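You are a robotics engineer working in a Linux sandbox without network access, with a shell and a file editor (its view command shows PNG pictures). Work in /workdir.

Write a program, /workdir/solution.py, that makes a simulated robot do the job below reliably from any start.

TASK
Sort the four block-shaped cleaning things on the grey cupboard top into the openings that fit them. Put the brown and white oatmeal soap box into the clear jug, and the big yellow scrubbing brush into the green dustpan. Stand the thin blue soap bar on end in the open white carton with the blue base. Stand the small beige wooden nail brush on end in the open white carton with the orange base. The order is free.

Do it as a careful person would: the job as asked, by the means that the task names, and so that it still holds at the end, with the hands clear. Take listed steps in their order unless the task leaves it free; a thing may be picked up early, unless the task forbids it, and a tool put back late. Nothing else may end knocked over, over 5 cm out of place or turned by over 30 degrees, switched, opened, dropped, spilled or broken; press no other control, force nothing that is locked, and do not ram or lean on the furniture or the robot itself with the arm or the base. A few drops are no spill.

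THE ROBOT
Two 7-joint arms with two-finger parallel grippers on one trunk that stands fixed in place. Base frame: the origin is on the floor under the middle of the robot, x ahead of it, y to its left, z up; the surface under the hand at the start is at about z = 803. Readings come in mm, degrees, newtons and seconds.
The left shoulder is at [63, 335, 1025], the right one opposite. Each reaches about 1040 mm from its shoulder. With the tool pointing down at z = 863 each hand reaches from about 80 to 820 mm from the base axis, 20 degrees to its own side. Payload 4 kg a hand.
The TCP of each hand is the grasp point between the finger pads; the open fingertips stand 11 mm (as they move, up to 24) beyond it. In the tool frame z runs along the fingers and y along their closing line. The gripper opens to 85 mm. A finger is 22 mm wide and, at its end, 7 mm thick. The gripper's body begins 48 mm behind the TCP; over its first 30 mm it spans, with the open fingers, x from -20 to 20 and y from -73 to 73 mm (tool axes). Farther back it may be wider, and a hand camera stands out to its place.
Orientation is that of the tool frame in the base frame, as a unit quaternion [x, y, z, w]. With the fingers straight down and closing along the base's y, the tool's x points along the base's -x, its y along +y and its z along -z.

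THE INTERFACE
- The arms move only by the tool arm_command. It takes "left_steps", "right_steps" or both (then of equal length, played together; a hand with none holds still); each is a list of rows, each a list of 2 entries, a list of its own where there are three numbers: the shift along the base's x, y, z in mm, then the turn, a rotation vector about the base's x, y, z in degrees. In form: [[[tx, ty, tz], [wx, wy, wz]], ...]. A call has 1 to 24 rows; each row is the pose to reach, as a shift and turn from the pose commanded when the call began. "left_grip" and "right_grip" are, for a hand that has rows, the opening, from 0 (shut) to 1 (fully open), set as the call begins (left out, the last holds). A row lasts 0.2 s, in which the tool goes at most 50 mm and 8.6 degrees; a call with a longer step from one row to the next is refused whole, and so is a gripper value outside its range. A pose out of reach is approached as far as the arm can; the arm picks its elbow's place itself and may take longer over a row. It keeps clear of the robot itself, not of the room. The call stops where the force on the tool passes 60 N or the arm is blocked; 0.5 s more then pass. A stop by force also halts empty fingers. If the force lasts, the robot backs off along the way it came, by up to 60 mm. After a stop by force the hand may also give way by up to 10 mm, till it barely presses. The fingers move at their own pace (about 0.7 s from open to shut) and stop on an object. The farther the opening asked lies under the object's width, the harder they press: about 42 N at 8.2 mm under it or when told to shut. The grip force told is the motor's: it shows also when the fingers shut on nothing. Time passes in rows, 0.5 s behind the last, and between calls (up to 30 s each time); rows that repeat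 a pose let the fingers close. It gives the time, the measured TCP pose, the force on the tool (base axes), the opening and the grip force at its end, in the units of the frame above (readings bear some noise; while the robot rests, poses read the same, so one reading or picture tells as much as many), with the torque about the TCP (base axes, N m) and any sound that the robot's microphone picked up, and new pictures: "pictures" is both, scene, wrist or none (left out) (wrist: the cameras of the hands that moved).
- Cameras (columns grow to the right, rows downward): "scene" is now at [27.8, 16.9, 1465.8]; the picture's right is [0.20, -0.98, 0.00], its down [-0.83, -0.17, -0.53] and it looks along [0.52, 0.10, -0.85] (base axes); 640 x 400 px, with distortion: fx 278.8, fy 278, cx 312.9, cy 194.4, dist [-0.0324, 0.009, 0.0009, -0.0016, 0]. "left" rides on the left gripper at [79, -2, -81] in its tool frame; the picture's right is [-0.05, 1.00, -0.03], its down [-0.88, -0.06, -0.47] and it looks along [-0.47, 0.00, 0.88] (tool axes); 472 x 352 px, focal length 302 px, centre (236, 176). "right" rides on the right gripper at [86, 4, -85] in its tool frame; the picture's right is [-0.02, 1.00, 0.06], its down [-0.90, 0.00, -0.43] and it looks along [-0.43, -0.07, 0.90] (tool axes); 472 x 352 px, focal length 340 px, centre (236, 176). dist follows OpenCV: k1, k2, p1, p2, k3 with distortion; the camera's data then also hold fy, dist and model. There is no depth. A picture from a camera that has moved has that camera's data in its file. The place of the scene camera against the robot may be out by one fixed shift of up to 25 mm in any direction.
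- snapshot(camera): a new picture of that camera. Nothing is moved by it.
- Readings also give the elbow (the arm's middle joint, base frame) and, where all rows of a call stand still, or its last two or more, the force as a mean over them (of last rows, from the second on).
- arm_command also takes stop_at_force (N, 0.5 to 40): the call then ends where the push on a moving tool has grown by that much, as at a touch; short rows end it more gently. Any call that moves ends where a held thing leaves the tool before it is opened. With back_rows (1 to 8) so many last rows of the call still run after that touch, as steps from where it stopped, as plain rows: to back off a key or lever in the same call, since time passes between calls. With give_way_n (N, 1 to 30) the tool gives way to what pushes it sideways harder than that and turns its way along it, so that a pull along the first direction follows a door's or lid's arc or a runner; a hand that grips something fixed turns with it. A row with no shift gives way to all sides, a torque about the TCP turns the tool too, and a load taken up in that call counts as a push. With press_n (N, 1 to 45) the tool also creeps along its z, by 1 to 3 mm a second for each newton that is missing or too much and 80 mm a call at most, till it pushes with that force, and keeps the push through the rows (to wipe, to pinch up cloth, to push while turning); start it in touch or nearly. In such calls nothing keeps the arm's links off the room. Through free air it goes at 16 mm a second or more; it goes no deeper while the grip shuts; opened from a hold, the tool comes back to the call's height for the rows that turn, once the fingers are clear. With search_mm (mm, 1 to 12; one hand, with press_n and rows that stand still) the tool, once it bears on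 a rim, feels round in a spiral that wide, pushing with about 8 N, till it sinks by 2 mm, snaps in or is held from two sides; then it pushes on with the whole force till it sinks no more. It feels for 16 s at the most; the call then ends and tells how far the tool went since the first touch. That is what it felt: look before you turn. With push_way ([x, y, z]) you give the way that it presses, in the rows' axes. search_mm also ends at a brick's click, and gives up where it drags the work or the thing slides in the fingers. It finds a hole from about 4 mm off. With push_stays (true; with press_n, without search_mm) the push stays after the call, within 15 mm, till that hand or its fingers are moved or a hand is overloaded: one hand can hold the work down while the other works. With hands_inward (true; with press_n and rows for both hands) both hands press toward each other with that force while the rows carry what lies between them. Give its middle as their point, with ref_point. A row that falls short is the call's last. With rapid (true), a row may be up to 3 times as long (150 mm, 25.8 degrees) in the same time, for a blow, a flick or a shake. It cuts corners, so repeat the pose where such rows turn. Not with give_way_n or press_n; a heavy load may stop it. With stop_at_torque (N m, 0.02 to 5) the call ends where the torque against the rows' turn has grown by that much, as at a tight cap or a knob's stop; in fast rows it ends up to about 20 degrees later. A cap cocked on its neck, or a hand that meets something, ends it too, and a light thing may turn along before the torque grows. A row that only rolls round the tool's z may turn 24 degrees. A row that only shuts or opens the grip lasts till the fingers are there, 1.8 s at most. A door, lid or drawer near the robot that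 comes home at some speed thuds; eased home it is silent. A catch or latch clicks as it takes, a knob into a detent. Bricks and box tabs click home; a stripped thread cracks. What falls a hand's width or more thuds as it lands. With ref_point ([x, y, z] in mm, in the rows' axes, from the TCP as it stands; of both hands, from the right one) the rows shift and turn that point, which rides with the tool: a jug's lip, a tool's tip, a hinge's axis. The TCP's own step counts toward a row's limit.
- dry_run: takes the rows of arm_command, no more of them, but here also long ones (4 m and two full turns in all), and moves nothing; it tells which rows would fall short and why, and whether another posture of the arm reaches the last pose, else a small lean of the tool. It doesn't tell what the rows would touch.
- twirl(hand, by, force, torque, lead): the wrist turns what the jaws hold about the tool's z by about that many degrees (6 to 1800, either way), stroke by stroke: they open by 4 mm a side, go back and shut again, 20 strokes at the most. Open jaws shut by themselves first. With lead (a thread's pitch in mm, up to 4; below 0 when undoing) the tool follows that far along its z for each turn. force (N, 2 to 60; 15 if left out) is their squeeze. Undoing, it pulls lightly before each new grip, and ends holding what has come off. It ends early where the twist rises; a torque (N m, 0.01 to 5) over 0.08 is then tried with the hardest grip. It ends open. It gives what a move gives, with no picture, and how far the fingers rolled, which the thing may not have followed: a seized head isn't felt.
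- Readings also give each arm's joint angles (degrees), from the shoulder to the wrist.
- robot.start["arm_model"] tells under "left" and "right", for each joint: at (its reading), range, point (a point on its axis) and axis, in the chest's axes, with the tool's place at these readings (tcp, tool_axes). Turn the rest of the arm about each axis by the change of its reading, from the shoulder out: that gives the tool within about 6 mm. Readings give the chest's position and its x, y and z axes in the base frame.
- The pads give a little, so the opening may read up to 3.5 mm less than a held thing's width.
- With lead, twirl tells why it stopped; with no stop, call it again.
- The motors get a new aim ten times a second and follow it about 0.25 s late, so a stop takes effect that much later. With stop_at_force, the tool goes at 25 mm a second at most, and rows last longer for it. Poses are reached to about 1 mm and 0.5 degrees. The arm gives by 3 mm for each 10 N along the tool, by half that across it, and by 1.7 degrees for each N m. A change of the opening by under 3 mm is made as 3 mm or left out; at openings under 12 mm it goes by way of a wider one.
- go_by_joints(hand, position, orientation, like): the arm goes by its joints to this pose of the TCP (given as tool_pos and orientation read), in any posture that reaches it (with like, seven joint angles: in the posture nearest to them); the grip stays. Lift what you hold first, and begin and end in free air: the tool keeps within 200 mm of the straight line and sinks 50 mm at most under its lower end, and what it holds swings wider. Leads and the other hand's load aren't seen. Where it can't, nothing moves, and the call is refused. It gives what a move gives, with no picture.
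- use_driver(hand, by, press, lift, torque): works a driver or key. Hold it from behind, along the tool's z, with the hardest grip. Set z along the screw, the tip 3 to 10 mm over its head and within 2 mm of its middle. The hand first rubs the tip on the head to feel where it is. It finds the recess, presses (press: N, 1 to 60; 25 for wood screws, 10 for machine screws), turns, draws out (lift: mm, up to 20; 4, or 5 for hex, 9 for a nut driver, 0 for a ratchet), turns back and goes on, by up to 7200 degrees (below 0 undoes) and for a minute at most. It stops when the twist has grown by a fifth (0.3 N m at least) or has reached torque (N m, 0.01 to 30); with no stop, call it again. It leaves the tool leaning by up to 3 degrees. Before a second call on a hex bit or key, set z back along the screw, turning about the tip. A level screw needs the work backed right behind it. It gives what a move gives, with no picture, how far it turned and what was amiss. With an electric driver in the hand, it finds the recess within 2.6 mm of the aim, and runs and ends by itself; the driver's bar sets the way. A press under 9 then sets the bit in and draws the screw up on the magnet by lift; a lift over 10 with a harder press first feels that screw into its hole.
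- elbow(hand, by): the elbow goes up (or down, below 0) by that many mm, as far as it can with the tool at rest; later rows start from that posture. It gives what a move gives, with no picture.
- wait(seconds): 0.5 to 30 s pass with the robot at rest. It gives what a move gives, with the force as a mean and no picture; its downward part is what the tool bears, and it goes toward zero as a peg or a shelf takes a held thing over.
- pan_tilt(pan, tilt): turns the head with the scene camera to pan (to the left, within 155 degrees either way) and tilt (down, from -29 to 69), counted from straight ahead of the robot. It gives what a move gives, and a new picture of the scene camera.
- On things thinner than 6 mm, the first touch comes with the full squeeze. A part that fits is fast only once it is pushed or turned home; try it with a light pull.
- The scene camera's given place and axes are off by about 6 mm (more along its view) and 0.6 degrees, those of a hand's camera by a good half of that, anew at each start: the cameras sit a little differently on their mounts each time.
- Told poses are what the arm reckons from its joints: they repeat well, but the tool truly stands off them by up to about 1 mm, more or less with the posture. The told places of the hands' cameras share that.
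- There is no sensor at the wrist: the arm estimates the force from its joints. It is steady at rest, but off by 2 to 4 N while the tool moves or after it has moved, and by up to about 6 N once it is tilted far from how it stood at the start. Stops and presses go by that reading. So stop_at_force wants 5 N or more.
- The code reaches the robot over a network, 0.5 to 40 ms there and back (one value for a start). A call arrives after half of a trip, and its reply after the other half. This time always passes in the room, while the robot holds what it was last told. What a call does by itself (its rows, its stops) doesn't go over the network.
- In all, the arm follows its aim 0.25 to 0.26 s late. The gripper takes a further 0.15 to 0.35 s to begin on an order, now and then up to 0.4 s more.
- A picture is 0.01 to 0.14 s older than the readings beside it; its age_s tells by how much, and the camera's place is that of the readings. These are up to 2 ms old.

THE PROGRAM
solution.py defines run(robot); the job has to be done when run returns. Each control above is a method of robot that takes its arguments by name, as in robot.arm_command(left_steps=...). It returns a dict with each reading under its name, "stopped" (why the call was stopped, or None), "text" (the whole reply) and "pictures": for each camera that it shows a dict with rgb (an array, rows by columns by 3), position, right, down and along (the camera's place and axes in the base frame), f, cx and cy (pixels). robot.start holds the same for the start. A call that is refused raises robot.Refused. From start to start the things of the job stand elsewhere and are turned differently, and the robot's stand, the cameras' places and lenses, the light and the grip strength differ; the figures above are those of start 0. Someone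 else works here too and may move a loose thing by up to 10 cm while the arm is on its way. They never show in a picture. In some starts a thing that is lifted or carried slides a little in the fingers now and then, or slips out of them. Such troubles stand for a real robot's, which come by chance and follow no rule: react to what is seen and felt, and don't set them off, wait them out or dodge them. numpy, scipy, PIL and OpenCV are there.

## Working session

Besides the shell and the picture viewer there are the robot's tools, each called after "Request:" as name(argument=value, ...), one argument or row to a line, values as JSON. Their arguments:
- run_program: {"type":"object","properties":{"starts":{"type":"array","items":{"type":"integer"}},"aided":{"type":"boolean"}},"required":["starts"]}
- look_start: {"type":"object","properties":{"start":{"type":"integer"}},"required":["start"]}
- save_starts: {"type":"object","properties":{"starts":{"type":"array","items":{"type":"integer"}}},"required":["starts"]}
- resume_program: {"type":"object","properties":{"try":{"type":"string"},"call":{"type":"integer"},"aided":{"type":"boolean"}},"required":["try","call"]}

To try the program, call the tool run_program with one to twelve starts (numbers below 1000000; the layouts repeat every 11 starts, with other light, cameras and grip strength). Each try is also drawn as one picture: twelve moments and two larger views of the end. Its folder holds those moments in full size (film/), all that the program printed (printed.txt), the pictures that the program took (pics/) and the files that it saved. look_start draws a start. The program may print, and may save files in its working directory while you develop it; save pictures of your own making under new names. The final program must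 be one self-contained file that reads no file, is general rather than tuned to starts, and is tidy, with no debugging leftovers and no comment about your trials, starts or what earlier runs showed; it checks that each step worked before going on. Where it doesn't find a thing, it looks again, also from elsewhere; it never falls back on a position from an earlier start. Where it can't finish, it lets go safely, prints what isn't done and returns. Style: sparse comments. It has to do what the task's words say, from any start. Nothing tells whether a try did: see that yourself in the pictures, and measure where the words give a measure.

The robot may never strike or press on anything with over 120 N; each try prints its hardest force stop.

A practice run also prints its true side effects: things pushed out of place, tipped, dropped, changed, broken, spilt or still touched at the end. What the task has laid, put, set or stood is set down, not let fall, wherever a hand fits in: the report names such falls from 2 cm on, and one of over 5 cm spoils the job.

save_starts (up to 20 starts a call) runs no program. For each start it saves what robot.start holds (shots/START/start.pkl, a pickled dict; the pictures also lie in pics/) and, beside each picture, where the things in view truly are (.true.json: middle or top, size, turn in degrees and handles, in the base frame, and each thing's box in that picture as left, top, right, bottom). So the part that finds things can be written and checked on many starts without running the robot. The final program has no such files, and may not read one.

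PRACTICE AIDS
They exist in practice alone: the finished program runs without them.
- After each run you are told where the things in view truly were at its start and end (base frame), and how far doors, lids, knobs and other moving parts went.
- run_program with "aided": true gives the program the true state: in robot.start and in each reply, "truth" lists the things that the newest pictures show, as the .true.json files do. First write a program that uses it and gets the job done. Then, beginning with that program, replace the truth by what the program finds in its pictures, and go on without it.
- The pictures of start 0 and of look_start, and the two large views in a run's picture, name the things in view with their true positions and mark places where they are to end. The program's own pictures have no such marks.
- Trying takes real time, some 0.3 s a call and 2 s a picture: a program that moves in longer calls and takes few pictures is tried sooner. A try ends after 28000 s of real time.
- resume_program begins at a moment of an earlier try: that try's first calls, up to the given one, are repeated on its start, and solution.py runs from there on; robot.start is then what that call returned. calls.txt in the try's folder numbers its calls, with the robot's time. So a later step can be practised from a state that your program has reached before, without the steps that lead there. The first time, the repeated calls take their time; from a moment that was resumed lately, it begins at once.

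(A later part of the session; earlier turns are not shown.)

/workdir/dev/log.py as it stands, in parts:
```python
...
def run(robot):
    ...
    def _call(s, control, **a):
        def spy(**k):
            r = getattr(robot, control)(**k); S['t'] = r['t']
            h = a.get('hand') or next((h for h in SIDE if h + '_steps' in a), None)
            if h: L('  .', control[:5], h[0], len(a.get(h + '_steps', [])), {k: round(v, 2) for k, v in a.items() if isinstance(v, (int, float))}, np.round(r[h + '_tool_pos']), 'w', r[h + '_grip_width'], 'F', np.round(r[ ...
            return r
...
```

```bash
cd /workdir && head -150 runs/007_start0/log.txt | cut -c1-210 | sed 's/  */ /g'
```

```text
 0.0 survey 
 4.4 . arm_c l 19 {} [ 300. 560. 1180.] w 85.1 F [-0. -2. -1.] q [-10 3 36 80 -2 98 86] left joints allow a turn about the tool's z of=[90.0, -260.0]
 8.7 . arm_c r 19 {} [ 300. -560. 1180.] w 85.1 F [-1. -0. 1.] q [-6 2 41 80 -2 98 87] right joints allow a turn about the tool's z of=[260.0, -90.0]
 17.7 . arm_c l 18 {} [ 378. 83. 1119.] w 85.1 F [ 2. -0. -2.] q [ 34 10 -14 84 12 84 107] left joints allow a turn about the tool's z of=[70.0, -290.0]
 21.3 . arm_c l 10 {} [ 497. 76. 1089.] w 85.1 F [ 2. -0. -0.] q [ 39 34 3 53 11 102 55] left joints allow a turn about the tool's z of=[130.0, -270.0]
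 24.7 . arm_c l 9 {} [ 457. 56. 1050.] w 85.1 F [ 0. -1. 2.] q [ 34 11 5 97 -10 54 25] left joints allow a turn about the tool's z of=[160.0, -210.0]
 27.9 . arm_c l 8 {} [ 415. 171. 1099.] w 85.1 F [ 1. -2. 1.] q [ 40 -2 7 102 13 63 -37] left joints allow a turn about the tool's z of=[210.0, -140.0]
 32.1 . arm_c l 13 {} [ 500. 208. 1074.] w 85.1 F [-0. -1. 1.] q [ 23 21 27 79 -24 86 -75] left joints allow a turn about the tool's z of=[270.0, -110.0]
 37.1 . arm_c l 17 {} [ 300. 560. 1179.] w 85.1 F [ 0. -1. 1.] q [-12 2 34 80 -1 98 86] left joints allow a turn about the tool's z of=[90.0, -260.0]
 41.4 . arm_c r 19 {} [ 401. -58. 1126.] w 85.1 F [-1. -3. 2.] q [ 42 14 -5 76 11 87 108] right joints allow a turn about the tool's z of=[340.0, -70.0]
 45.0 . arm_c r 10 {} [ 500. -85. 1100.] w 85.1 F [-2. 0. 2.] q [ 40 33 9 52 8 102 59] right joints allow a turn about the tool's z of=[270.0, -130.0]
 48.4 . arm_c r 9 {} [ 454. -69. 1044.] w 85.1 F [-1. -1. 1.] q [ 38 10 11 99 -12 53 28] right joints allow a turn about the tool's z of=[250.0, -150.0]
 51.6 . arm_c r 8 {} [ 376. -171. 1092.] w 85.1 F [ 0. -0. 2.] q [ 45 -7 7 108 15 64 -43] right joints allow a turn about the tool's z of=[130.0, -220.0]
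 55.8 . arm_c r 13 {} [ 471. -170. 1083.] w 85.1 F [-2. -0. -0.] q [ 31 17 28 82 -23 84 -81] right joints allow a turn about the tool's z of=[100.0, -270.0]
 60.8 . arm_c r 17 {} [ 299. -560. 1180.] w 85.1 F [-0. 1. 1.] q [-5 2 41 80 -1 98 86] right joints allow a turn about the tool's z of=[260.0, -90.0]
 60.8 take_stock v1-11 dustpa 0.59 [509. 374. 804.] | scrubb 0.70 [360. 221. 846.] | blue c 0.61 [ 437. -212. 804.] | orange 0.64 [320. 71. 804.] | blue s 0.83 [548. -45. 809.] | nail b 0.81 [ 339. -256. 82
 60.8 pick scrubbing brush
 60.8 plan_pick scrubbing brush left lean/roll [0. 0.] at [-5. 0. 43.1] w 44 cost 0.0
 78.9 . arm_c l 1 {'left_grip': 0.51} [ 300. 560. 1179.] w 43.6 F [ 1. -0. 0.] q [-12 2 34 80 -1 98 86] left joints allow a turn about the tool's z of=[90.0, -260.0]
 82.3 . arm_c l 14 {} [ 366. 220. 1054.] w 43.6 F [0. 1. 2.] q [ 16 3 -4 102 0 75 -16] left joints allow a turn about the tool's z of=[190.0, -160.0]
 83.3 recheck scrubbing brush v12 err[0.5 0.4 1.1] tilt 0/0 scrubb 0.74 n176 d1.4 | dustpa 0.73 n291 d0.4 | blue c 0.59 n264 d1.8 | soap b 0.54 n157 d0.5 | jug 0.50 n120 d12.3
 88.7 . arm_c l 23 {'stop_at_force': 8} [366. 220. 950.] w 43.6 F [-0. 1. 2.] q [ 15 9 -4 116 1 54 -16] left joints allow a turn about the tool's z of=[200.0, -160.0]
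 89.7 recheck scrubbing brush v14 err[0.4 0.3 1.1] tilt 0/0 scrubb 0.81 n183 d0.3 | dustpa 0.64 n231 d1.5 | blue c 0.64 n134 d1.7 | soap b 0.51 n189 d0.9 | jug 0.49 n120 d12.0
 93.2 . arm_c l 14 {'stop_at_force': 8} [367. 220. 889.] w 43.6 F [1. 0. 1.] q [ 14 16 -8 122 3 42 -19] left joints allow a turn about the tool's z of=[270.0, -240.0]
 94.3 . arm_c l 1 {'left_grip': 0.18} [367. 220. 889.] w 25.7 F [1. 0. 2.] q [ 13 16 -8 121 3 43 -18] left joints allow a turn about the tool's z of=[270.0, -240.0]
 97.8 . arm_c l 15 {} [ 367. 220. 1055.] w 25.7 F [-1. 1. -1.] q [ 12 4 -8 101 0 76 -16] left joints allow a turn about the tool's z of=[190.0, -160.0]
 97.8 stow left scrubbing brush 
 101.0 . arm_c l 13 {} [ 468. 385. 1054.] w 25.7 F [ 0. -0. -2.] q [ 1 14 11 88 -2 78 -73] left joints allow a turn about the tool's z of=[260.0, -110.0]
 102.0 measure left v16-17 moved 4.7 score 0.73 at [-6.4 0.3 43.9] err[-0.6 0.1 0.7] tilt 1/3
 102.0 recheck dustpan v16 err[ 0.1 -0.4 1.1] tilt 0/0 dustpa 0.71 n469 d1.2
 102.0 lower left scrubbing brush dustpan 
 103.2 . arm_c l 2 {'stop_at_force': 8} [ 469. 387. 1052.] w 25.7 F [ 0. 0. -1.] q [ -1 15 11 88 -5 78 -70] left joints allow a turn about the tool's z of=[260.0, -110.0]
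 108.5 . arm_c l 24 {'stop_at_force': 6} [468. 387. 939.] w 25.7 F [ 1. 0. -1.] q [ -2 21 11 102 -7 59 -68] left joints allow a turn about the tool's z of=[320.0, -170.0]
 111.1 . arm_c l 11 {'stop_at_force': 6} [469. 387. 895.] w 25.7 F [ 1. 0. -2.] q [ -2 25 10 105 -8 52 -66] STOP stopped in row 11 (left hand): the force on the tool changed by as much as was asked; the 
 112.3 . arm_c l 1 {'left_grip': 0.44} [469. 387. 895.] w 38.0 F [ 1. -0. -0.] q [ -2 25 10 105 -8 52 -66] left joints allow a turn about the tool's z of=[310.0, -160.0]
 115.8 . arm_c l 15 {} [ 469. 386. 1055.] w 38.0 F [ 0. 1. -2.] q [ -1 16 12 87 -5 80 -70] left joints allow a turn about the tool's z of=[260.0, -110.0]
 117.3 . arm_c l 5 {} [ 467. 336. 1043.] w 38.0 F [-0. 0. 2.] q [ 20 16 10 92 16 76 -104] left joints allow a turn about the tool's z of=[320.0, -80.0]
 118.7 . arm_c l 1 {'left_grip': 1.0} [ 467. 336. 1043.] w 84.8 F [0. 0. 2.] q [ 20 16 10 92 16 76 -104] left joints allow a turn about the tool's z of=[320.0, -80.0]
 119.7 recheck dustpan v18 err[ 0.1 -0.2 1.1] tilt 0/0 dustpa 0.70 n524 d0.8
 119.7 recheck scrubbing brush v18 err[-1.2 0.2 1.1] tilt 0/0 scrubb 0.88 n178 d1.3 | dustpa 0.70 n524 d0.0
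 119.7 pick soap box
 119.7 plan_pick soap box right lean/roll [ 0. -9.] at [10. -1. 11.] w 84 cost 0.3
 125.7 . arm_c l 19 {} [ 300. 560. 1180.] w 84.8 F [ 1. -0. -1.] q [-18 2 28 80 -1 98 86] left joints allow a turn about the tool's z of=[90.0, -260.0]
 131.0 . arm_c r 24 {} [ 422. 81. 1010.] w 85.1 F [-0. -2. -0.] q [ 46 41 -11 55 11 92 106] right joints allow a turn about the tool's z of=[310.0, -80.0]
 132.2 . arm_c r 3 {} [432. 136. 995.] w 85.1 F [-0. -2. 0.] q [ 50 52 -13 37 14 101 114] right joints allow a turn about the tool's z of=[310.0, -70.0]
 133.2 recheck soap box v20 err[ 0.5 -0.2 1.1] tilt 0/0 soap b 0.51 n281 d2.4 | blue c 0.58 n170 d2.1 | blue s 0.79 n59 d3.0 | jug 0.52 n295 d3.3
 138.5 . arm_c r 23 {'stop_at_force': 8} [432. 119. 891.] w 85.1 F [-1. 0. 2.] q [ 48 51 -12 57 13 81 114] right joints allow a turn about the tool's z of=[320.0, -70.0]
 139.5 recheck soap box v22 err[ 0.2 -0.6 1.1] tilt 0/0 soap b 0.45 n342 d0.7 | blue c 0.62 n87 d1.5 | blue s 0.66 n27 d3.5 | jug 0.41 n93 d1.7
 142.8 . arm_c r 13 {'stop_at_force': 8} [431. 110. 831.] w 85.1 F [-1. 0. 2.] q [ 47 54 -12 63 14 72 113] right joints allow a turn about the tool's z of=[330.0, -80.0]
 144.3 . arm_c r 1 {'right_grip': 0.61} [430. 110. 832.] w 64.4 F [-1. 0. 3.] q [ 47 54 -12 63 14 73 113] right joints allow a turn about the tool's z of=[330.0, -80.0]
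 147.8 . arm_c r 15 {} [434. 135. 995.] w 64.0 F [-0. -1. -0.] q [ 50 51 -13 37 14 100 116] right joints allow a turn about the tool's z of=[310.0, -60.0]
 147.8 hand_over right 
 153.8 . arm_c r 24 {} [ 426. 35. 1051.] w 64.0 F [-2. -0. -2.] q [ 41 19 14 89 -32 63 -16] right joints allow a turn about the tool's z of=[170.0, -270.0]
 157.3 . arm_c r 15 {} [ 422. -18. 1019.] w 64.0 F [-2. -1. -1.] q [ 33 18 24 111 -62 62 -65] right joints allow a turn about the tool's z of=[110.0, -250.0]
 158.7 . arm_c l 1 {'left_grip': 0.64} [ 300. 560. 1180.] w 54.1 F [2. 0. 0.] q [-18 2 28 80 -1 98 86] left joints allow a turn about the tool's z of=[90.0, -260.0]
 162.6 . arm_c l 17 {} [ 422. 102. 1124.] w 54.1 F [ 1. -1. 3.] q [ 6 9 5 100 -47 77 13] left joints allow a turn about the tool's z of=[160.0, -190.0]
 163.6 measure right v24-26 moved 3.9 score 0.34 at [-10.8 -1. 13. ] err[-1.4 -1.1 1.7] tilt 46/45
 163.6 measure right v24-26 moved 3.9 score 0.34 at [-10.8 -1. 13. ] err[-1.4 -1.1 1.7] tilt 46/45
 165.4 . arm_c l 3 {} [ 424. 68. 1088.] w 54.1 F [ 0. -2. 0.] q [ 9 11 3 103 -49 70 12] left joints allow a turn about the tool's z of=[160.0, -190.0]
 168.1 . arm_c l 11 {'stop_at_force': 8} [ 424. 34. 1052.] w 54.1 F [1. 1. 3.] q [ 12 14 1 106 -52 62 14] left joints allow a turn about the tool's z of=[270.0, -190.0]
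 169.4 . arm_c l 1 {'left_grip': 0.28} [ 424. 34. 1053.] w 37.0 F [-0. -1. 5.] q [ 12 14 1 106 -52 62 14] left joints allow a turn about the tool's z of=[270.0, -190.0]
 170.6 . arm_c r 1 {'right_grip': 0.94} [ 422. -17. 1020.] w 80.5 F [-2. -2. -0.] q [ 33 18 24 111 -62 62 -65] right joints allow a turn about the tool's z of=[110.0, -250.0]
 173.3 . arm_c r 11 {} [ 423. -95. 1097.] w 80.5 F [-2. 0. -1.] q [ 26 10 29 104 -52 77 -71] right joints allow a turn about the tool's z of=[100.0, -250.0]
 173.3 inspect left
 174.3 . arm_c l 2 {} [ 422. 32. 1053.] w 34.0 F [ 3. -0. 2.] q [ 12 14 0 107 -53 61 16] left joints allow a turn about the tool's z of=[160.0, -190.0]
 175.4 . arm_c r 3 {} [ 410. -94. 1134.] w 80.5 F [-2. -0. -3.] q [ 27 7 28 101 -49 80 -77] right joints allow a turn about the tool's z of=[100.0, -250.0]
 176.5 . arm_c r 1 {'right_grip': 1.0} [ 410. -94. 1133.] w 85.1 F [-2. -0. -2.] q [ 27 7 28 101 -49 79 -77] right joints allow a turn about the tool's z of=[100.0, -250.0]
 178.6 measure left v27-29 moved 3.1 score 0.54 at [-0.8 -0.7 51.5] err[-0.3 -0.6 0.4] tilt 45/45
 178.6 stow left soap box 
 183.4 . arm_c r 20 {} [ 299. -560. 1180.] w 85.1 F [-0. 1. -0.] q [-1 2 46 80 -2 98 86] right joints allow a turn about the tool's z of=[310.0, -80.0]
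 188.6 . arm_c l 23 {} [ 562. 106. 1066.] w 33.7 F [ 2. -1. -1.] q [ 19 35 -10 55 5 91 105] left joints allow a turn about the tool's z of=[80.0, -310.0]
 189.7 measure left v30-31 moved 7.0 score 0.68 at [-4.6 -0.1 55.8] err[-3.4 0.1 4.4] tilt 90/90
 189.7 inspect left
 194.9 . arm_c l 23 {} [ 426. 36. 1059.] w 33.7 F [ 0. -1. 1.] q [ 12 14 1 106 -52 62 15] left joints allow a turn about the tool's z of=[160.0, -190.0]
 198.9 . arm_c r 17 {} [ 406. -113. 1114.] w 85.1 F [-4. -2. -2.] q [ 26 7 31 104 -50 80 19] right joints allow a turn about the tool's z of=[190.0, -150.0]
 200.9 measure left v32-34 moved 6.9 score 0.57 at [-1.5 -0.8 50.5] err[-1.5 -0.6 -1. ] tilt 45/45
 200.9 stow left soap box 
 205.2 . arm_c r 17 {} [ 300. -561. 1180.] w 85.1 F [-0. 0. 1.] q [ 0 2 48 80 -2 98 87] right joints allow a turn about the tool's z of=[310.0, -80.0]
 210.6 . arm_c l 24 {} [ 561. 105. 1104.] w 33.7 F [ 2. -0. -2.] q [ 18 35 -13 48 7 98 125] left joints allow a turn about the tool's z of=[60.0, -320.0]
 211.7 . arm_c l 3 {} [ 561. 105. 1064.] w 33.7 F [2. 0. 0.] q [ 18 35 -13 56 7 90 125] left joints allow a turn about the tool's z of=[60.0, -330.0]
 212.8 measure left v35-36 moved 7.0 score 0.70 at [-4.6 -0.3 55.6] err[-3.8 -0.2 4.5] tilt 91/90
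 212.8 inspect left
 218.2 . arm_c l 24 {} [ 438. 42. 1064.] w 33.7 F [ 1. -0. 0.] q [ 12 14 0 101 -46 63 23] left joints allow a turn about the tool's z of=[160.0, -200.0]
 219.3 . arm_c l 3 {} [ 426. 36. 1059.] w 33.7 F [1. 0. 1.] q [ 12 14 0 106 -52 62 16] left joints allow a turn about the tool's z of=[160.0, -190.0]
 223.3 . arm_c r 17 {} [ 406. -113. 1114.] w 85.1 F [-3. -2. -0.] q [ 26 7 30 104 -49 79 18] right joints allow a turn about the tool's z of=[190.0, -160.0]
 225.4 measure left v37-39 moved 7.1 score 0.58 at [-1.3 -1. 50.3] err[-1.3 -0.4 -1.1] tilt 45/45
 225.4 stow left soap box 
 229.6 . arm_c r 17 {} [ 300. -560. 1180.] w 85.1 F [-1. 0. -1.] q [-1 3 47 80 -2 99 87] right joints allow a turn about the tool's z of=[310.0, -80.0]
 235.0 . arm_c l 24 {} [ 562. 105. 1104.] w 33.7 F [ 2. -0. -2.] q [ 18 35 -13 48 7 98 125] left joints allow a turn about the tool's z of=[60.0, -320.0]
 236.1 . arm_c l 3 {} [ 561. 105. 1063.] w 33.7 F [ 2. -0. -2.] q [ 18 35 -13 56 7 90 125] left joints allow a turn about the tool's z of=[60.0, -330.0]
 237.2 measure left v40-41 moved 7.2 score 0.69 at [-4.8 -0.2 55.4] err[-4.2 0.2 3.8] tilt 91/91
 237.2 inspect left
 242.6 . arm_c l 24 {} [ 439. 43. 1065.] w 33.7 F [ 1. -0. 1.] q [ 10 15 -2 101 -45 63 22] left joints allow a turn about the tool's z of=[160.0, -200.0]
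 243.8 . arm_c l 3 {} [ 426. 36. 1059.] w 33.7 F [ 2. -0. -2.] q [ 10 14 -2 106 -51 62 14] left joints allow a turn about the tool's z of=[160.0, -190.0]
 247.7 . arm_c r 17 {} [ 406. -113. 1114.] w 85.1 F [-2. -2. -0.] q [ 26 7 30 104 -49 79 18] right joints allow a turn about the tool's z of=[190.0, -150.0]
 249.8 measure left v42-44 moved 7.1 score 0.58 at [-1.5 -1. 50.3] err[-1.2 -0.6 -1.4] tilt 45/45
 249.8 stow left soap box 
 254.0 . arm_c r 17 {} [ 299. -560. 1180.] w 85.1 F [-0. -1. 0.] q [ 0 3 48 80 -2 98 88] right joints allow a turn about the tool's z of=[310.0, -80.0]
 259.4 . arm_c l 24 {} [ 561. 105. 1104.] w 33.7 F [-1. 0. -1.] q [ 18 35 -15 48 8 97 124] left joints allow a turn about the tool's z of=[60.0, -320.0]
 260.5 . arm_c l 3 {} [ 561. 105. 1064.] w 33.7 F [-1. 0. -3.] q [ 18 34 -13 56 7 90 125] left joints allow a turn about the tool's z of=[60.0, -330.0]
 261.5 measure left v45-46 moved 7.3 score 0.69 at [-5.2 -0.1 55.6] err[-3.7 0.2 4.5] tilt 91/91
 261.5 inspect left
 267.0 . arm_c l 24 {} [ 440. 43. 1064.] w 33.7 F [2. 1. 2.] q [ 11 14 -2 101 -45 63 22] left joints allow a turn about the tool's z of=[160.0, -200.0]
 268.1 . arm_c l 3 {} [ 427. 37. 1058.] w 33.7 F [2. 1. 2.] q [ 10 14 -2 106 -51 62 15] left joints allow a turn about the tool's z of=[160.0, -190.0]
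 272.1 . arm_c r 17 {} [ 406. -113. 1114.] w 85.1 F [-2. -1. -1.] q [ 27 7 31 104 -49 79 18] right joints allow a turn about the tool's z of=[190.0, -160.0]
 274.2 measure left v47-49 moved 7.7 score 0.57 at [-1.4 -0.9 50.3] err[-1.5 -0.1 -1. ] tilt 45/44
 274.2 stow left soap box 
 278.4 . arm_c r 17 {} [ 300. -560. 1180.] w 85.1 F [-1. 0. 0.] q [ 0 3 48 80 -2 98 87] right joints allow a turn about the tool's z of=[310.0, -80.0]
 283.6 . arm_c l 23 {} [ 561. 105. 1064.] w 33.7 F [ 0. -0. -1.] q [ 18 34 -11 56 6 90 103] left joints allow a turn about the tool's z of=[80.0, -310.0]
 284.6 measure left v50-51 moved 7.2 score 0.68 at [-4.7 -0.1 55.3] err[-4. 0.3 3.4] tilt 91/91
 284.6 inspect left
 289.8 . arm_c l 23 {} [ 427. 36. 1058.] w 33.7 F [ 2. -2. -0.] q [ 10 14 -1 106 -52 62 15] left joints allow a turn about the tool's z of=[160.0, -190.0]
 293.8 . arm_c r 17 {} [ 405. -114. 1114.] w 85.1 F [-3. -2. 0.] q [ 26 7 30 104 -49 79 18] right joints allow a turn about the tool's z of=[190.0, -160.0]
 295.9 measure left v52-54 moved 6.9 score 0.58 at [-1.6 -0.9 50.4] err[-1.7 -1.2 -1.3] tilt 45/45
 295.9 stow left soap box 
 300.1 . arm_c r 17 {} [ 300. -560. 1180.] w 85.1 F [-1. 0. 0.] q [ 0 3 47 80 -2 98 87] right joints allow a turn about the tool's z of=[310.0, -80.0]
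 305.3 . arm_c l 23 {} [ 560. 105. 1064.] w 33.7 F [ 1. 0. -2.] q [ 19 34 -11 57 6 89 103] left joints allow a turn about the tool's z of=[80.0, -310.0]
 306.3 measure left v55-56 moved 6.1 score 0.69 at [-4.5 -0.4 55. ] err[-3.1 0.3 3.7] tilt 91/91
 306.3 inspect left
 311.6 . arm_c l 23 {} [ 426. 36. 1058.] w 33.7 F [ 1. -0. -1.] q [ 9 14 -3 106 -51 61 14] left joints allow a turn about the tool's z of=[160.0, -190.0]
 315.6 . arm_c r 17 {} [ 405. -113. 1113.] w 85.1 F [-2. -1. -0.] q [ 27 7 31 104 -49 79 18] right joints allow a turn about the tool's z of=[190.0, -160.0]
 317.6 measure left v57-59 moved 6.2 score 0.58 at [-1.5 -0.9 50.2] err[-1.5 -1. -1.2] tilt 45/45
 317.6 survey 
 321.7 . arm_c r 17 {} [ 301. -560. 1180.] w 85.1 F [-0. 1. -0.] q [ 0 3 48 80 -2 99 87] right joints allow a turn about the tool's z of=[310.0, -80.0]
 326.3 . arm_c l 20 {} [ 301. 560. 1180.] w 33.7 F [ 2. 1. -2.] q [-22 3 24 79 -1 98 86] left joints allow a turn about the tool's z of=[90.0, -260.0]
 331.3 . arm_c l 17 {} [ 362. 90. 1119.] w 33.7 F [ 1. -0. -1.] q [ 25 8 -25 86 13 84 105] left joints allow a turn about the tool's z of=[70.0, -280.0]
 334.9 . arm_c l 10 {} [ 483. 82. 1091.] w 33.7 F [-1. 3. -3.] q [ 34 32 -8 57 16 101 51] left joints allow a turn about the tool's z of=[140.0, -270.0]
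 338.3 . arm_c l 9 {} [ 443. 62. 1091.] w 33.7 F [ 1. 1. -3.] q [25 8 -6 93 -6 60 21] left joints allow a turn about the tool's z of=[160.0, -200.0]
 341.5 . arm_c l 8 {} [ 400. 178. 1101.] w 33.7 F [ 1. -1. -2.] q [ 27 -4 -5 104 11 63 -36] left joints allow a turn about the tool's z of=[210.0, -140.0]
 345.7 . arm_c l 13 {} [ 486. 215. 1115.] w 33.7 F [-0. -0. -0.] q [ 12 18 11 75 -18 90 -81] left joints allow a turn about the tool's z of=[270.0, -100.0]
 350.7 . arm_c l 17 {} [ 300. 560. 1180.] w 33.7 F [ 1. 1. -2.] q [-24 2 22 80 -1 98 85] left joints allow a turn about the tool's z of=[90.0, -260.0]
 355.0 . arm_c r 19 {} [ 387. -51. 1128.] w 85.1 F [-2. -1. 1.] q [ 46 13 -1 77 10 87 107] right joints allow a turn about the tool's z of=[340.0, -70.0]
 358.6 . arm_c r 10 {} [ 487. -78. 1101.] w 85.1 F [-1. 0. 1.] q [ 45 33 15 54 5 102 59] right joints allow a turn about the tool's z of=[270.0, -130.0]
 362.0 . arm_c r 9 {} [ 441. -61. 1045.] w 85.1 F [-1. -1. 0.] q [ 45 9 17 100 -13 53 27] right joints allow a turn about the tool's z of=[250.0, -150.0]
 365.2 . arm_c r 8 {} [ 363. -165. 1094.] w 85.1 F [-1. -1. 1.] q [ 52 -7 11 108 16 65 -47] right joints allow a turn about the tool's z of=[130.0, -230.0]
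 369.4 . arm_c r 13 {} [ 458. -162. 1084.] w 85.1 F [-2. -1. 0.] q [ 37 16 34 85 -24 84 -81] right joints allow a turn about the tool's z of=[100.0, -270.0]
 374.5 . arm_c r 17 {} [ 300. -560. 1179.] w 85.1 F [0. 0. 0.] q [ 1 2 48 80 -2 98 87] right joints allow a turn about the tool's z of=[260.0, -90.0]
 374.5 take_stock v60-70 dustpa 0.62 [509. 374. 804.] | blue c 0.58 [ 437. -212. 804.] | orange 0.62 [320. 71. 804.] | blue s 0.84 [548. -45. 809.] | nail b 0.78 [ 339. -256. 821.] | scrubb 0.66 [467. 379. 8
 374.5 stow left soap box 
 380.8 . arm_c l 19 {} [ 561. 105. 1064.] w 33.7 F [2. 2. 0.] q [ 16 35 -16 56 8 90 124] left joints allow a turn about the tool's z of=[60.0, -330.0]
 381.8 measure left v71-72 moved 7.5 score 0.68 at [-4.9 -0.2 55.8] err[-4. -0.2 4.5] tilt 90/91
 381.8 inspect left
 387.3 . arm_c l 24 {} [ 439. 43. 1065.] w 33.7 F [ 1. -0. -0.] q [ 10 14 -2 101 -45 63 22] left joints allow a turn about the tool's z of=[160.0, -200.0]
 388.4 . arm_c l 3 {} [ 427. 37. 1059.] w 33.7 F [ 3. -1. 1.] q [ 10 14 -2 106 -51 62 15] left joints allow a turn about the tool's z of=[160.0, -190.0]
 392.4 . arm_c r 17 {} [ 405. -114. 1114.] w 85.1 F [-1. -1. -1.] q [ 20 7 24 104 -49 78 18] right joints allow a turn about the tool's z of=[190.0, -160.0]
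 394.4 measure left v73-75 moved 7.4 score 0.58 at [-1.4 -0.9 50.5] err[-1.5 -0.9 -1.6] tilt 45/45
 394.4 stow left soap box 
 398.7 . arm_c r 17 {} [ 300. -560. 1180.] w 85.1 F [-1. -1. 0.] q [-5 2 42 80 -1 98 86] right joints allow a turn about the tool's z of=[260.0, -90.0]
 404.1 . arm_c l 24 {} [ 561. 105. 1104.] w 33.7 F [ 1. -1. -1.] q [ 18 35 -15 47 8 98 125] left joints allow a turn about the tool's z of=[60.0, -320.0]
 405.2 . arm_c l 3 {} [ 561. 106. 1065.] w 33.7 F [ 3. 1. -2.] q [ 17 35 -15 56 8 91 124] left joints allow a turn about the tool's z of=[60.0, -330.0]
```

```bash
cd /workdir && sed -i "s/not k.startswith(('left_', 'right_', 'chest', 'head'))/not k.startswith(('left', 'right', 'chest', 'head'))/" dev/log.py && cat > lg <<'EOF'
#!/bin/bash
# lg dir from to [all]
awk -v a=${2:-0} -v b=${3:-99999} '$1>=a && $1<=b' /workdir/runs/$1/log.txt | sed -E 's/(left|right) joints allow.*//; s/  */ /g; s/stop_at_force/saf/; s/the force on the tool changed by as much as was asked.*/touch/' | if [ -z "$4" ]; then grep -v -E '^ ?[0-9.]+ \. ' ; else cat; fi | uniq | cut -c1-${W:-190}
EOF
chmod +x lg; grep -n -E "pick (nail|blue)" runs/007_start0/log.txt | cut -c1-60; ./lg 007_start0 | awk '/pick nail/{f=1} f' | head -60; grep -c elbow runs/007_start0/log.txt;  ./lg 007_start0 0 9999 a | grep -B1 elbow | head -8
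```

```text
381:1033.3 pick nail brush
382:1033.3 plan_pick nail brush left lean/roll [12.  0.] at 
422:1116.9 pick blue soap bar
423:1116.9 plan_pick blue soap bar left lean/roll [0. 0.] at
1033.3 pick nail brush
1033.3 plan_pick nail brush left lean/roll [12. 0.] at [-2.2 0. 15.4] w 54 cost 0.3
1046.1 recheck nail brush v209 err[-0.8 1.2 1.1] tilt 0/0 nail b 0.80 n129 d2.4 | blue c 0.65 n275 d2.0 | soap b 0.70 n73 d2.6
1052.2 recheck nail brush v211 err[-0.8 1. 1.1] tilt 0/0 nail b 0.81 n161 d0.2 | blue c 0.45 n67 d1.6 | soap b 0.67 n34 d3.1
1060.4 hand_over left 
1073.8 measure left v213-215 moved 2.3 score 0.72 at [-1.2 -0.3 17.2] err[-0.6 0.3 0.3] tilt 39/40
1083.0 inspect right
1090.9 measure right v216-218 moved 2.6 score 0.69 at [ 0.7 -1.3 51. ] err[ 0.4 -0.4 -1.1] tilt 44/45
1090.9 stow right nail brush 
1103.9 measure right v219-220 moved 2.0 score 0.70 at [-0.1 -1.2 51.7] err[-0.1 -0.5 -0.7] tilt 90/90
1103.9 recheck orange carton v219 err[-0.2 -1.5 1.1] tilt 0/0 blue c 0.54 n169 d2.5 | blue s 0.76 n65 d2.6 | jug 0.50 n53 d7.6 | soap b 0.59 n140 d2.5
1103.9 lower right nail brush orange carton 
1116.9 recheck orange carton v221 err[-0.7 -1.6 1.1] tilt 0/0 blue c 0.56 n271 d1.4 | blue s 0.72 n40 d2.5 | jug 0.39 n108 d2.7 | soap b 0.59 n137 d2.2
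1116.9 pick blue soap bar
1116.9 plan_pick blue soap bar left lean/roll [0. 0.] at [ 0. 0. 18.6] w 61 cost 0.1
1132.4 recheck blue soap bar v223 err[-0.7 -0.1 0.6] tilt 0/0 blue s 0.87 n93 d0.8 | blue c 0.61 n67 d6.0 | blue c 0.64 n70 d2.8 | jug 0.51 n303 d0.9 | soap b 0.73 n63 d2.2
1138.7 recheck blue soap bar v225 err[-0.8 0.1 0.6] tilt 0/0 blue s 0.83 n120 d0.3 | blue c 0.60 n67 d6.2 | blue c 0.61 n70 d3.3 | jug 0.41 n220 d8.0 | soap b 0.67 n34 d2.9
1147.4 hand_over left 
1162.5 measure left v227-229 moved 4.1 score 0.65 at [ 1.7 -0.1 16.7] err[ 1.3 -1. -2.3] tilt 45/41
1172.2 inspect right
1177.5 measure right v230-232 moved 2.0 score 0.63 at [ 0.2 -0.7 33.8] err[-0.6 -0.2 -0. ] tilt 45/45
1177.5 stow right blue soap bar 
1188.3 measure right v233-234 moved 20.0 score 0.59 at [ 8.9 -0.7 24.2] err[ 8. -0.9 -9.9] tilt 90/91
1188.3 inspect right
1199.1 measure right v235-237 moved 19.1 score 0.63 at [ 0.7 -1. 33.3] err[-0.4 -1.7 -0.5] tilt 45/46
1199.1 stow right blue soap bar 
1207.2 measure right v238-239 moved 20.1 score 0.63 at [ 9.3 -1. 23.1] err[ 8.2 -0.9 -11.1] tilt 89/90
1207.2 inspect right
1216.3 measure right v240-242 moved 20.1 score 0.62 at [ 0.7 -0.8 33.3] err[ 0.2 -1. -0.6] tilt 45/46
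1216.3 stow right blue soap bar 
1224.5 measure right v243-244 moved 20.1 score 0.61 at [ 9.6 -1.1 23.2] err[ 8.9 -0.7 -10.6] tilt 89/90
1224.5 inspect right
1233.5 measure right v245-247 moved 20.2 score 0.61 at [ 0.6 -0.9 33.3] err[-0.5 -0.7 -1. ] tilt 45/46
1233.5 stow right blue soap bar 
1241.7 measure right v248-249 moved 20.1 score 0.62 at [ 9.4 -0.9 23.2] err[ 9. -1. -10.4] tilt 89/89
1241.7 inspect right
1250.5 measure right v250-252 moved 19.8 score 0.64 at [ 1.1 -1. 33.4] err[ 0.3 -1.1 0. ] tilt 45/46
1250.5 stow right blue soap bar 
1258.7 measure right v253-254 moved 20.5 score 0.63 at [10.2 -1.1 23.3] err[ 8.9 -1.1 -10.7] tilt 89/90
1258.7 inspect right
1267.8 measure right v255-257 moved 21.1 score 0.63 at [ 0.7 -1. 33.6] err[ 0.3 -1.3 -0.4] tilt 45/46
1267.8 stow right blue soap bar 
1275.9 measure right v258-259 moved 12.4 score 0.58 at [ 6.2 -0.9 27.1] err[ 5. -0.8 -6.7] tilt 89/90
1275.9 inspect right
1285.0 measure right v260-262 moved 12.4 score 0.61 at [ 0.6 -1.1 33.5] err[-0.7 -1.1 -0.2] tilt 45/47
1285.0 survey 
1342.4 take_stock v263-273 dustpa 0.67 [509. 374. 804.] | blue c 0.61 [ 437. -212. 804.] | orange 0.63 [320. 71. 804.] | scrubb 0.83 [467. 379. 850.] | soap b 0.65 [370. -61. 850.] tilt90 | 
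1342.4 stow right blue soap bar 
1352.2 measure right v274-275 moved 9.6 score 0.59 at [ 4.7 -1. 28.5] err[ 4.3 -0.3 -5.7] tilt 89/90
1352.2 inspect right
1361.1 measure right v276-278 moved 9.9 score 0.62 at [ 0.5 -0.9 33.7] err[-0.7 -1.2 -0.4] tilt 45/47
1361.1 stow right blue soap bar 
1369.0 measure right v279-280 moved 6.5 score 0.61 at [ 3.2 -0.9 29.9] err[ 2.6 -0.2 -4.6] tilt 88/90
1369.0 inspect right
1377.9 measure right v281-283 moved 5.8 score 0.64 at [ 0.9 -1.3 33.6] err[-0.3 -0.9 -0.6] tilt 45/47
1377.9 stow right blue soap bar 
1385.8 measure right v284-285 moved 3.5 score 0.62 at [ 2.2 -1. 31. ] err[ 2.2 -1.2 -3. ] tilt 88/91
1385.8 inspect right
1394.7 measure right v286-288 moved 3.4 score 0.66 at [ 0.9 -1.1 33.3] err[-0.2 -1.9 -0.4] tilt 45/47
1394.7 stow right blue soap bar 
1
1064.3 . arm_c l 10 {} [ 420. -11. 1029.] w 36.0 F [ 2. -3. 1.] q [-34 40 -78 113 -4 23 67] 
1067.5 . elbow l 0 {'by': 77.61} [ 420. -11. 1029.] w 36.0 F [ 1. -1. 1.] q [ -5 18 -27 114 -62 43 118] 
```

```bash
cd /workdir && ls && wc -l src/*.py && cat src/a_geom.py src/b_view.py
```

```text
build.py
dev
lg
pics
runs
shots
solution.py
src
start0
t1.py
t10.py
t2.py
t3.py
t4.py
t5.py
t6.py
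t7.py
t7b.py
t8.py
t9.py
v
  121 src/a_geom.py
  186 src/b_view.py
  192 src/c_model.py
  216 src/d_find.py
  237 src/e_arm.py
  138 src/f_watch.py
  178 src/g_plan.py
  163 src/h_job.py
 1431 total
"""Sorts four cleaning things into the jug, the dustpan and the two cartons.

Things are found by fitting simple solids to pictures from all three cameras. What has to go
in on end is picked from above, passed to the other hand, measured there and lowered upright.
Lengths are in mm, angles in degrees, poses are 4x4 matrices in the base frame.
"""
import functools
import itertools

import cv2
import numpy as np
from scipy import ndimage
from scipy.optimize import least_squares
from scipy.spatial import ConvexHull
from scipy.spatial.transform import Rotation

SIDE = {"left": 1, "right": -1}
OPEN = 85.0
UP = np.array([0.0, 0.0, 1.0])


class Trouble(Exception):
    """A step did not work out."""


# ---------------------------------------------------------------- geometry

def unit(v):
    v = np.asarray(v, float)
    return v / np.maximum(np.linalg.norm(v, axis=-1, keepdims=True), 1e-9)


def shift(x=0.0, y=0.0, z=0.0):
    pose = np.eye(4)
    pose[:3, 3] = x, y, z
    return pose


def turn(x=0.0, y=0.0, z=0.0):
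    pose = np.eye(4)
    pose[:3, :3] = cv2.Rodrigues(np.radians([x, y, z]))[0]
    return pose


def rotvec(pose):
    return Rotation.from_matrix(pose[:3, :3]).as_rotvec(degrees=True)


def inverse(pose):
    back = np.eye(4)
    back[:3, :3] = pose[:3, :3].T
    back[:3, 3] = -pose[:3, 3] @ pose[:3, :3]
    return back


def apply(pose, points):
    return np.asarray(points, float) @ pose[:3, :3].T + pose[:3, 3]


def placed(pose, position):
    pose = pose.copy()
    pose[:3, 3] = position
    return pose


def gap(a, b):
    """Distance and angle between two poses."""
    cosine = (np.sum(a[:3, :3] * b[:3, :3]) - 1) / 2
    return np.linalg.norm(a[:3, 3] - b[:3, 3]), np.degrees(np.arccos(np.clip(cosine, -1, 1)))


def swing(a, b):
    """Rotation vector of the shortest turn from direction a to direction b."""
    axis = np.cross(a, b)
    return unit(axis) * np.degrees(np.arctan2(np.linalg.norm(axis), np.dot(a, b)))


def angle_about(axis, a, b):
    return np.degrees(np.arctan2(np.cross(a, b) @ axis, np.dot(a, b)))


def heading(pose):
    return np.degrees(np.arctan2(pose[1, 0], pose[0, 0]))


def downward(yaw=0.0, tilt=0.0):
    """Tool pointing down; at yaw 0 its camera is on the robot's side."""
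    return turn(z=yaw) @ turn(y=180 + tilt)


def grid(*axes):
    return np.stack(np.meshgrid(*axes, indexing="ij"), -1).reshape(-1, len(axes)).astype(float)


def line(start, goal, step=30.0, long_way=False):
    """Poses from start to goal: the tool's axis swings the shortest way, and the tool rolls about it."""
    tip = swing(start[:3, 2], goal[:3, 2])
    roll = heading(inverse(turn(*tip) @ start) @ goal)
    roll -= np.copysign(360, roll) * long_way
    way = goal[:3, 3] - start[:3, 3]
    count = int(max(np.linalg.norm(way) / step, np.hypot(1.4 * np.linalg.norm(tip), roll) / 7.8)) + 1
    return [placed(turn(*tip * share) @ start @ turn(z=roll * share), start[:3, 3] + way * share)
            for share in np.arange(1, count + 1) / count]


def swept(points, way, step=15):
    """Copies of the points all along a straight way."""
    shares = np.linspace(0, 1, int(np.linalg.norm(way) / step) + 2)
    return (points + shares[:, None, None] * way).reshape(-1, 3)


def cheapest(options, extra):
    """Of the options (cost, *choice), the one that costs least with extra(*choice) added."""
    best = np.inf, None
    for cost, *choice in sorted(options, key=lambda option: option[0]):
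        if cost >= best[0]:
            break
        cost += extra(*choice)
        if cost < best[0]:
            best = cost, choice
    return best
# ---------------------------------------------------------------- pictures

HUES = {"blue": (205, 45), "warm": (24, 24), "yellow": (52, 19), "green": (120, 50)}


class Mount:
    """What is learnt about one camera: how it truly sits, and its colour cast."""

    def __init__(self):
        self.fix = np.eye(4)
        self.white = np.ones(3, np.float32)
        self.slack = 14


class View:
    """One picture, its camera, and the robot's parts that may hide things in it."""

    def __init__(self, camera, picture, mount, robot_parts):
        self.camera, self.mount, self.robot_parts = camera, mount, robot_parts
        self.rgb = np.ascontiguousarray(picture["rgb"], np.uint8)
        self.told = shift(*picture["position"])
        axes = np.array([picture["right"], picture["down"], picture["along"]]).T
        self.told[:3, :3] = Rotation.from_matrix(axes).as_matrix()
        self.focal = np.array([picture["f"], picture.get("fy", picture["f"])], float)
        self.centre = np.array([picture["cx"], picture["cy"]], float) - 0.5
        self.dist = np.array(picture.get("dist", np.zeros(5)), float)
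        self.maps = {}

    @property
    def pose(self):
        return self.told @ self.mount.fix

    @property
    def eye(self):
        return self.pose[:3, 3]

    def project(self, points):
        local = apply(inverse(self.pose), points)
        xy = np.clip(local[..., :2] / np.maximum(local[..., 2:], 1.0), -8, 8)
        if self.dist.any():
            k1, k2, p1, p2, k3 = self.dist
            x, y = xy[..., 0], xy[..., 1]
            r = x * x + y * y
            gain = 1 + np.minimum(r, 2.5) * (k1 + np.minimum(r, 2.5) * (k2 + r * k3))
            xy = np.stack([x * gain + 2 * p1 * x * y + p2 * (r + 2 * x * x),
                           y * gain + p1 * (r + 2 * y * y) + 2 * p2 * x * y], -1)
        return xy * self.focal + self.centre

    def local_rays(self, pixels):
        xy = (np.asarray(pixels, float).reshape(-1, 2) - self.centre) / self.focal
        if self.dist.any():
            xy = cv2.undistortPoints(xy[:, None], np.eye(3), self.dist)[:, 0]
        return unit(np.c_[xy, np.ones(len(xy))])

    def on_level(self, pixels, z):
        rays = self.local_rays(pixels) @ self.pose[:3, :3].T
        return self.eye + rays * (z - self.eye[2]) / np.minimum(rays[:, 2:], -1e-3)

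    def cover(self, solids, grow=0):
        """Mask of the pixels that these convex point sets cover."""
        mask = np.zeros(self.rgb.shape[:2], np.uint8)
        pose = self.pose
        for points in solids:
            if np.all((points - pose[:3, 3]) @ pose[:3, 2] < 20):
                continue
            hull = cv2.convexHull(np.round(self.project(points)).astype(np.int32))
            cv2.fillConvexPoly(mask, hull, 1)
        if grow:
            disc = cv2.getStructuringElement(cv2.MORPH_ELLIPSE, (2 * abs(grow) + 1,) * 2)
            mask = (cv2.dilate if grow > 0 else cv2.erode)(mask, disc)
        return mask

    def map(self, name):
        """An image derived from the picture: free of the robot, colour, grey, or one of HUES."""
        if name not in self.maps:
            if name == "free":
                image = 1 - self.cover(self.robot_parts, self.mount.slack)
                image[:3] = image[-3:] = image[:, :3] = image[:, -3:] = 0
            elif name == "colour":
                image = cv2.GaussianBlur(self.rgb.astype(np.float32) / 255, (0, 0), 0.7)
                burnt = np.clip((image.min(2, keepdims=True) - 0.88) / 0.1, 0, 1)
                image /= self.mount.white * (1 - burnt) + burnt
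            elif name == "grey":
                image = self.map("colour").mean(2)
            else:
                hue, saturation, value = cv2.split(cv2.cvtColor(self.map("colour"), cv2.COLOR_RGB2HSV))
                middle, reach = HUES[name]
                fit = np.clip(2.5 * (1 - np.abs((hue - middle + 180) % 360 - 180) / reach), 0, 1)
                image = fit * saturation * value / (value + 0.08)
            self.maps[name] = image
        return self.maps[name]


def sample(image, pixels):
    """Bilinear lookup at pixels of any shape; zero outside the picture."""
    flat = np.asarray(pixels, np.float32).reshape(-1, 2)
    rows = len(flat) // 256 + 1
    padded = np.zeros((rows * 256, 2), np.float32)
    padded[:len(flat)] = flat
    values = cv2.remap(image, padded.reshape(rows, 256, 2), None, cv2.INTER_LINEAR)
    return values.reshape(rows * 256, -1)[:len(flat)].reshape(np.shape(pixels)[:-1] + image.shape[2:])


def landmarks(view, table):
    """SIFT features of the picture as seen from straight above the cupboard."""
    xs, ys = np.arange(-330, 300, 0.9), np.arange(-480, 480, 0.9)
    pixels = view.project(apply(table, grid(xs, ys, [20]))).reshape(len(xs), len(ys), 2)
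    grey = cv2.GaussianBlur(cv2.cvtColor(view.rgb, cv2.COLOR_RGB2GRAY), (0, 0), 0.6)
    mask = cv2.erode(sample(view.map("free"), pixels), np.ones((13, 13), np.uint8))
    keys, codes = cv2.SIFT_create(700, contrastThreshold=0.015).detectAndCompute(sample(grey, pixels), mask)
    if len(keys) < 2:
        return None
    spots = sample(pixels.astype(np.float32), np.array([key.pt for key in keys]) - 0.25)
    return view.local_rays(spots), unit(np.sqrt(codes)), np.array([key.angle for key in keys])


def crossing(eye_a, rays_a, eye_b, rays_b):
    """Signed miss of two bundles of rays, and the points where they pass each other."""
    normal = np.cross(rays_a, rays_b)
    size = np.maximum(np.linalg.norm(normal, axis=-1), 1e-6)
    reach = np.sum(np.cross(eye_b - eye_a, rays_b) * normal, -1) / size ** 2
    return normal @ (eye_b - eye_a) / size, eye_a + rays_a * reach[..., None]


def track_landmarks(views, table):
    """Sightings of common points: which point, in which view, along which ray."""
    marks = {i: mark for i, view in enumerate(views) if (mark := landmarks(view, table))}
    links = []
    for i, j in itertools.combinations(marks, 2):
        (rays_a, codes_a, angles_a), (rays_b, codes_b, angles_b) = marks[i], marks[j]
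        likeness = codes_a @ codes_b.T
        likeness[np.abs((angles_a[:, None] - angles_b + 180) % 360 - 180) > 20] = 0
        a, b = np.nonzero(likeness > 0.88)
        miss, points = crossing(views[i].eye, rays_a[a] @ views[i].pose[:3, :3].T,
                                views[j].eye, rays_b[b] @ views[j].pose[:3, :3].T)
        slack = 40 if "scene" in (views[i].camera, views[j].camera) else 18
        good = (np.abs(miss) < slack) & (np.abs(points[:, 2] - table[2, 3] - 50) < 80 + slack)
        links += [(likeness[m, n], (i, m), (j, n)) for m, n in zip(a[good], b[good])]
    tracks = {}
    for _, first, second in sorted(links, reverse=True):
        one, two = (tracks.setdefault(key, {key[0]: key[1]}) for key in (first, second))
        if not one.keys() & two.keys():
            one.update(two)
            tracks.update({key: one for key in two.items()})
    tracks = [track for track in {id(track): track for track in tracks.values()}.values() if len(track) > 2]
    return [(k, i, marks[i][0][m]) for k, track in enumerate(tracks) for i, m in track.items()]


def calibrate(views, table, mounts):
    """Corrects the camera mounts so that rays to common points meet; tells whether there were enough."""
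    sightings = track_landmarks(views, table)
    if len(sightings) < 60:
        return False
    point, seen, local = map(np.array, zip(*sightings))
    spread = np.concatenate([[14] * 3 + [0.6] * 3 if name == "scene" else [3] * 3 + [0.35] * 3 for name in mounts])
    weight = np.ones(len(point))

    def misses(x):
        for mount, six in zip(mounts.values(), (x * spread).reshape(-1, 6)):
            mount.fix = shift(*six[:3]) @ turn(*six[3:])
        poses = np.array([view.pose for view in views])[seen]
        rays = np.einsum("nij,nj->ni", poses[:, :3, :3], local)
        across = np.eye(3) - rays[:, :, None] * rays[:, None]
        lhs = np.tile(np.eye(3) * 1e-9, (point.max() + 1, 1, 1))
        rhs = np.zeros((point.max() + 1, 3, 1))
        np.add.at(lhs, point, across * weight[:, None, None])
        np.add.at(rhs, point, across @ poses[:, :3, 3:] * weight[:, None, None])
        sight = np.linalg.solve(lhs, rhs)[point] - poses[:, :3, 3:]
        return (across @ sight)[..., 0] * 320 / np.linalg.norm(sight, axis=1)

    x = np.zeros(len(spread))
    for limit in (8, 5, 3, 2, 1.5, 1, 1, 1):
        for _ in range(3):
            weight = 1 / (1 + np.sum(misses(x) ** 2, 1) / limit ** 2) ** 2 + 1e-7
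        x = least_squares(lambda v: np.r_[(misses(v) * np.sqrt(weight)[:, None]).ravel(), v], x, max_nfev=4).x
    misses(x)
    top = apply(table, grid(np.arange(-150, 150, 10), np.arange(-330, 150, 10), [0]))
    for mount in mounts.values():
        colours = np.concatenate([sample(view.rgb, view.project(top))[sample(view.map("free"), view.project(top)) > 0]
                                  for view in views if view.mount is mount]) + 1.0
        colours = colours[colours.max(1) <= max(245, np.percentile(colours.max(1), 50))]
        mount.white = np.median(colours / colours.mean(1, keepdims=True), 0).astype(np.float32)
        mount.slack = 4
    for view in views:
        view.maps.clear()
    return True
```

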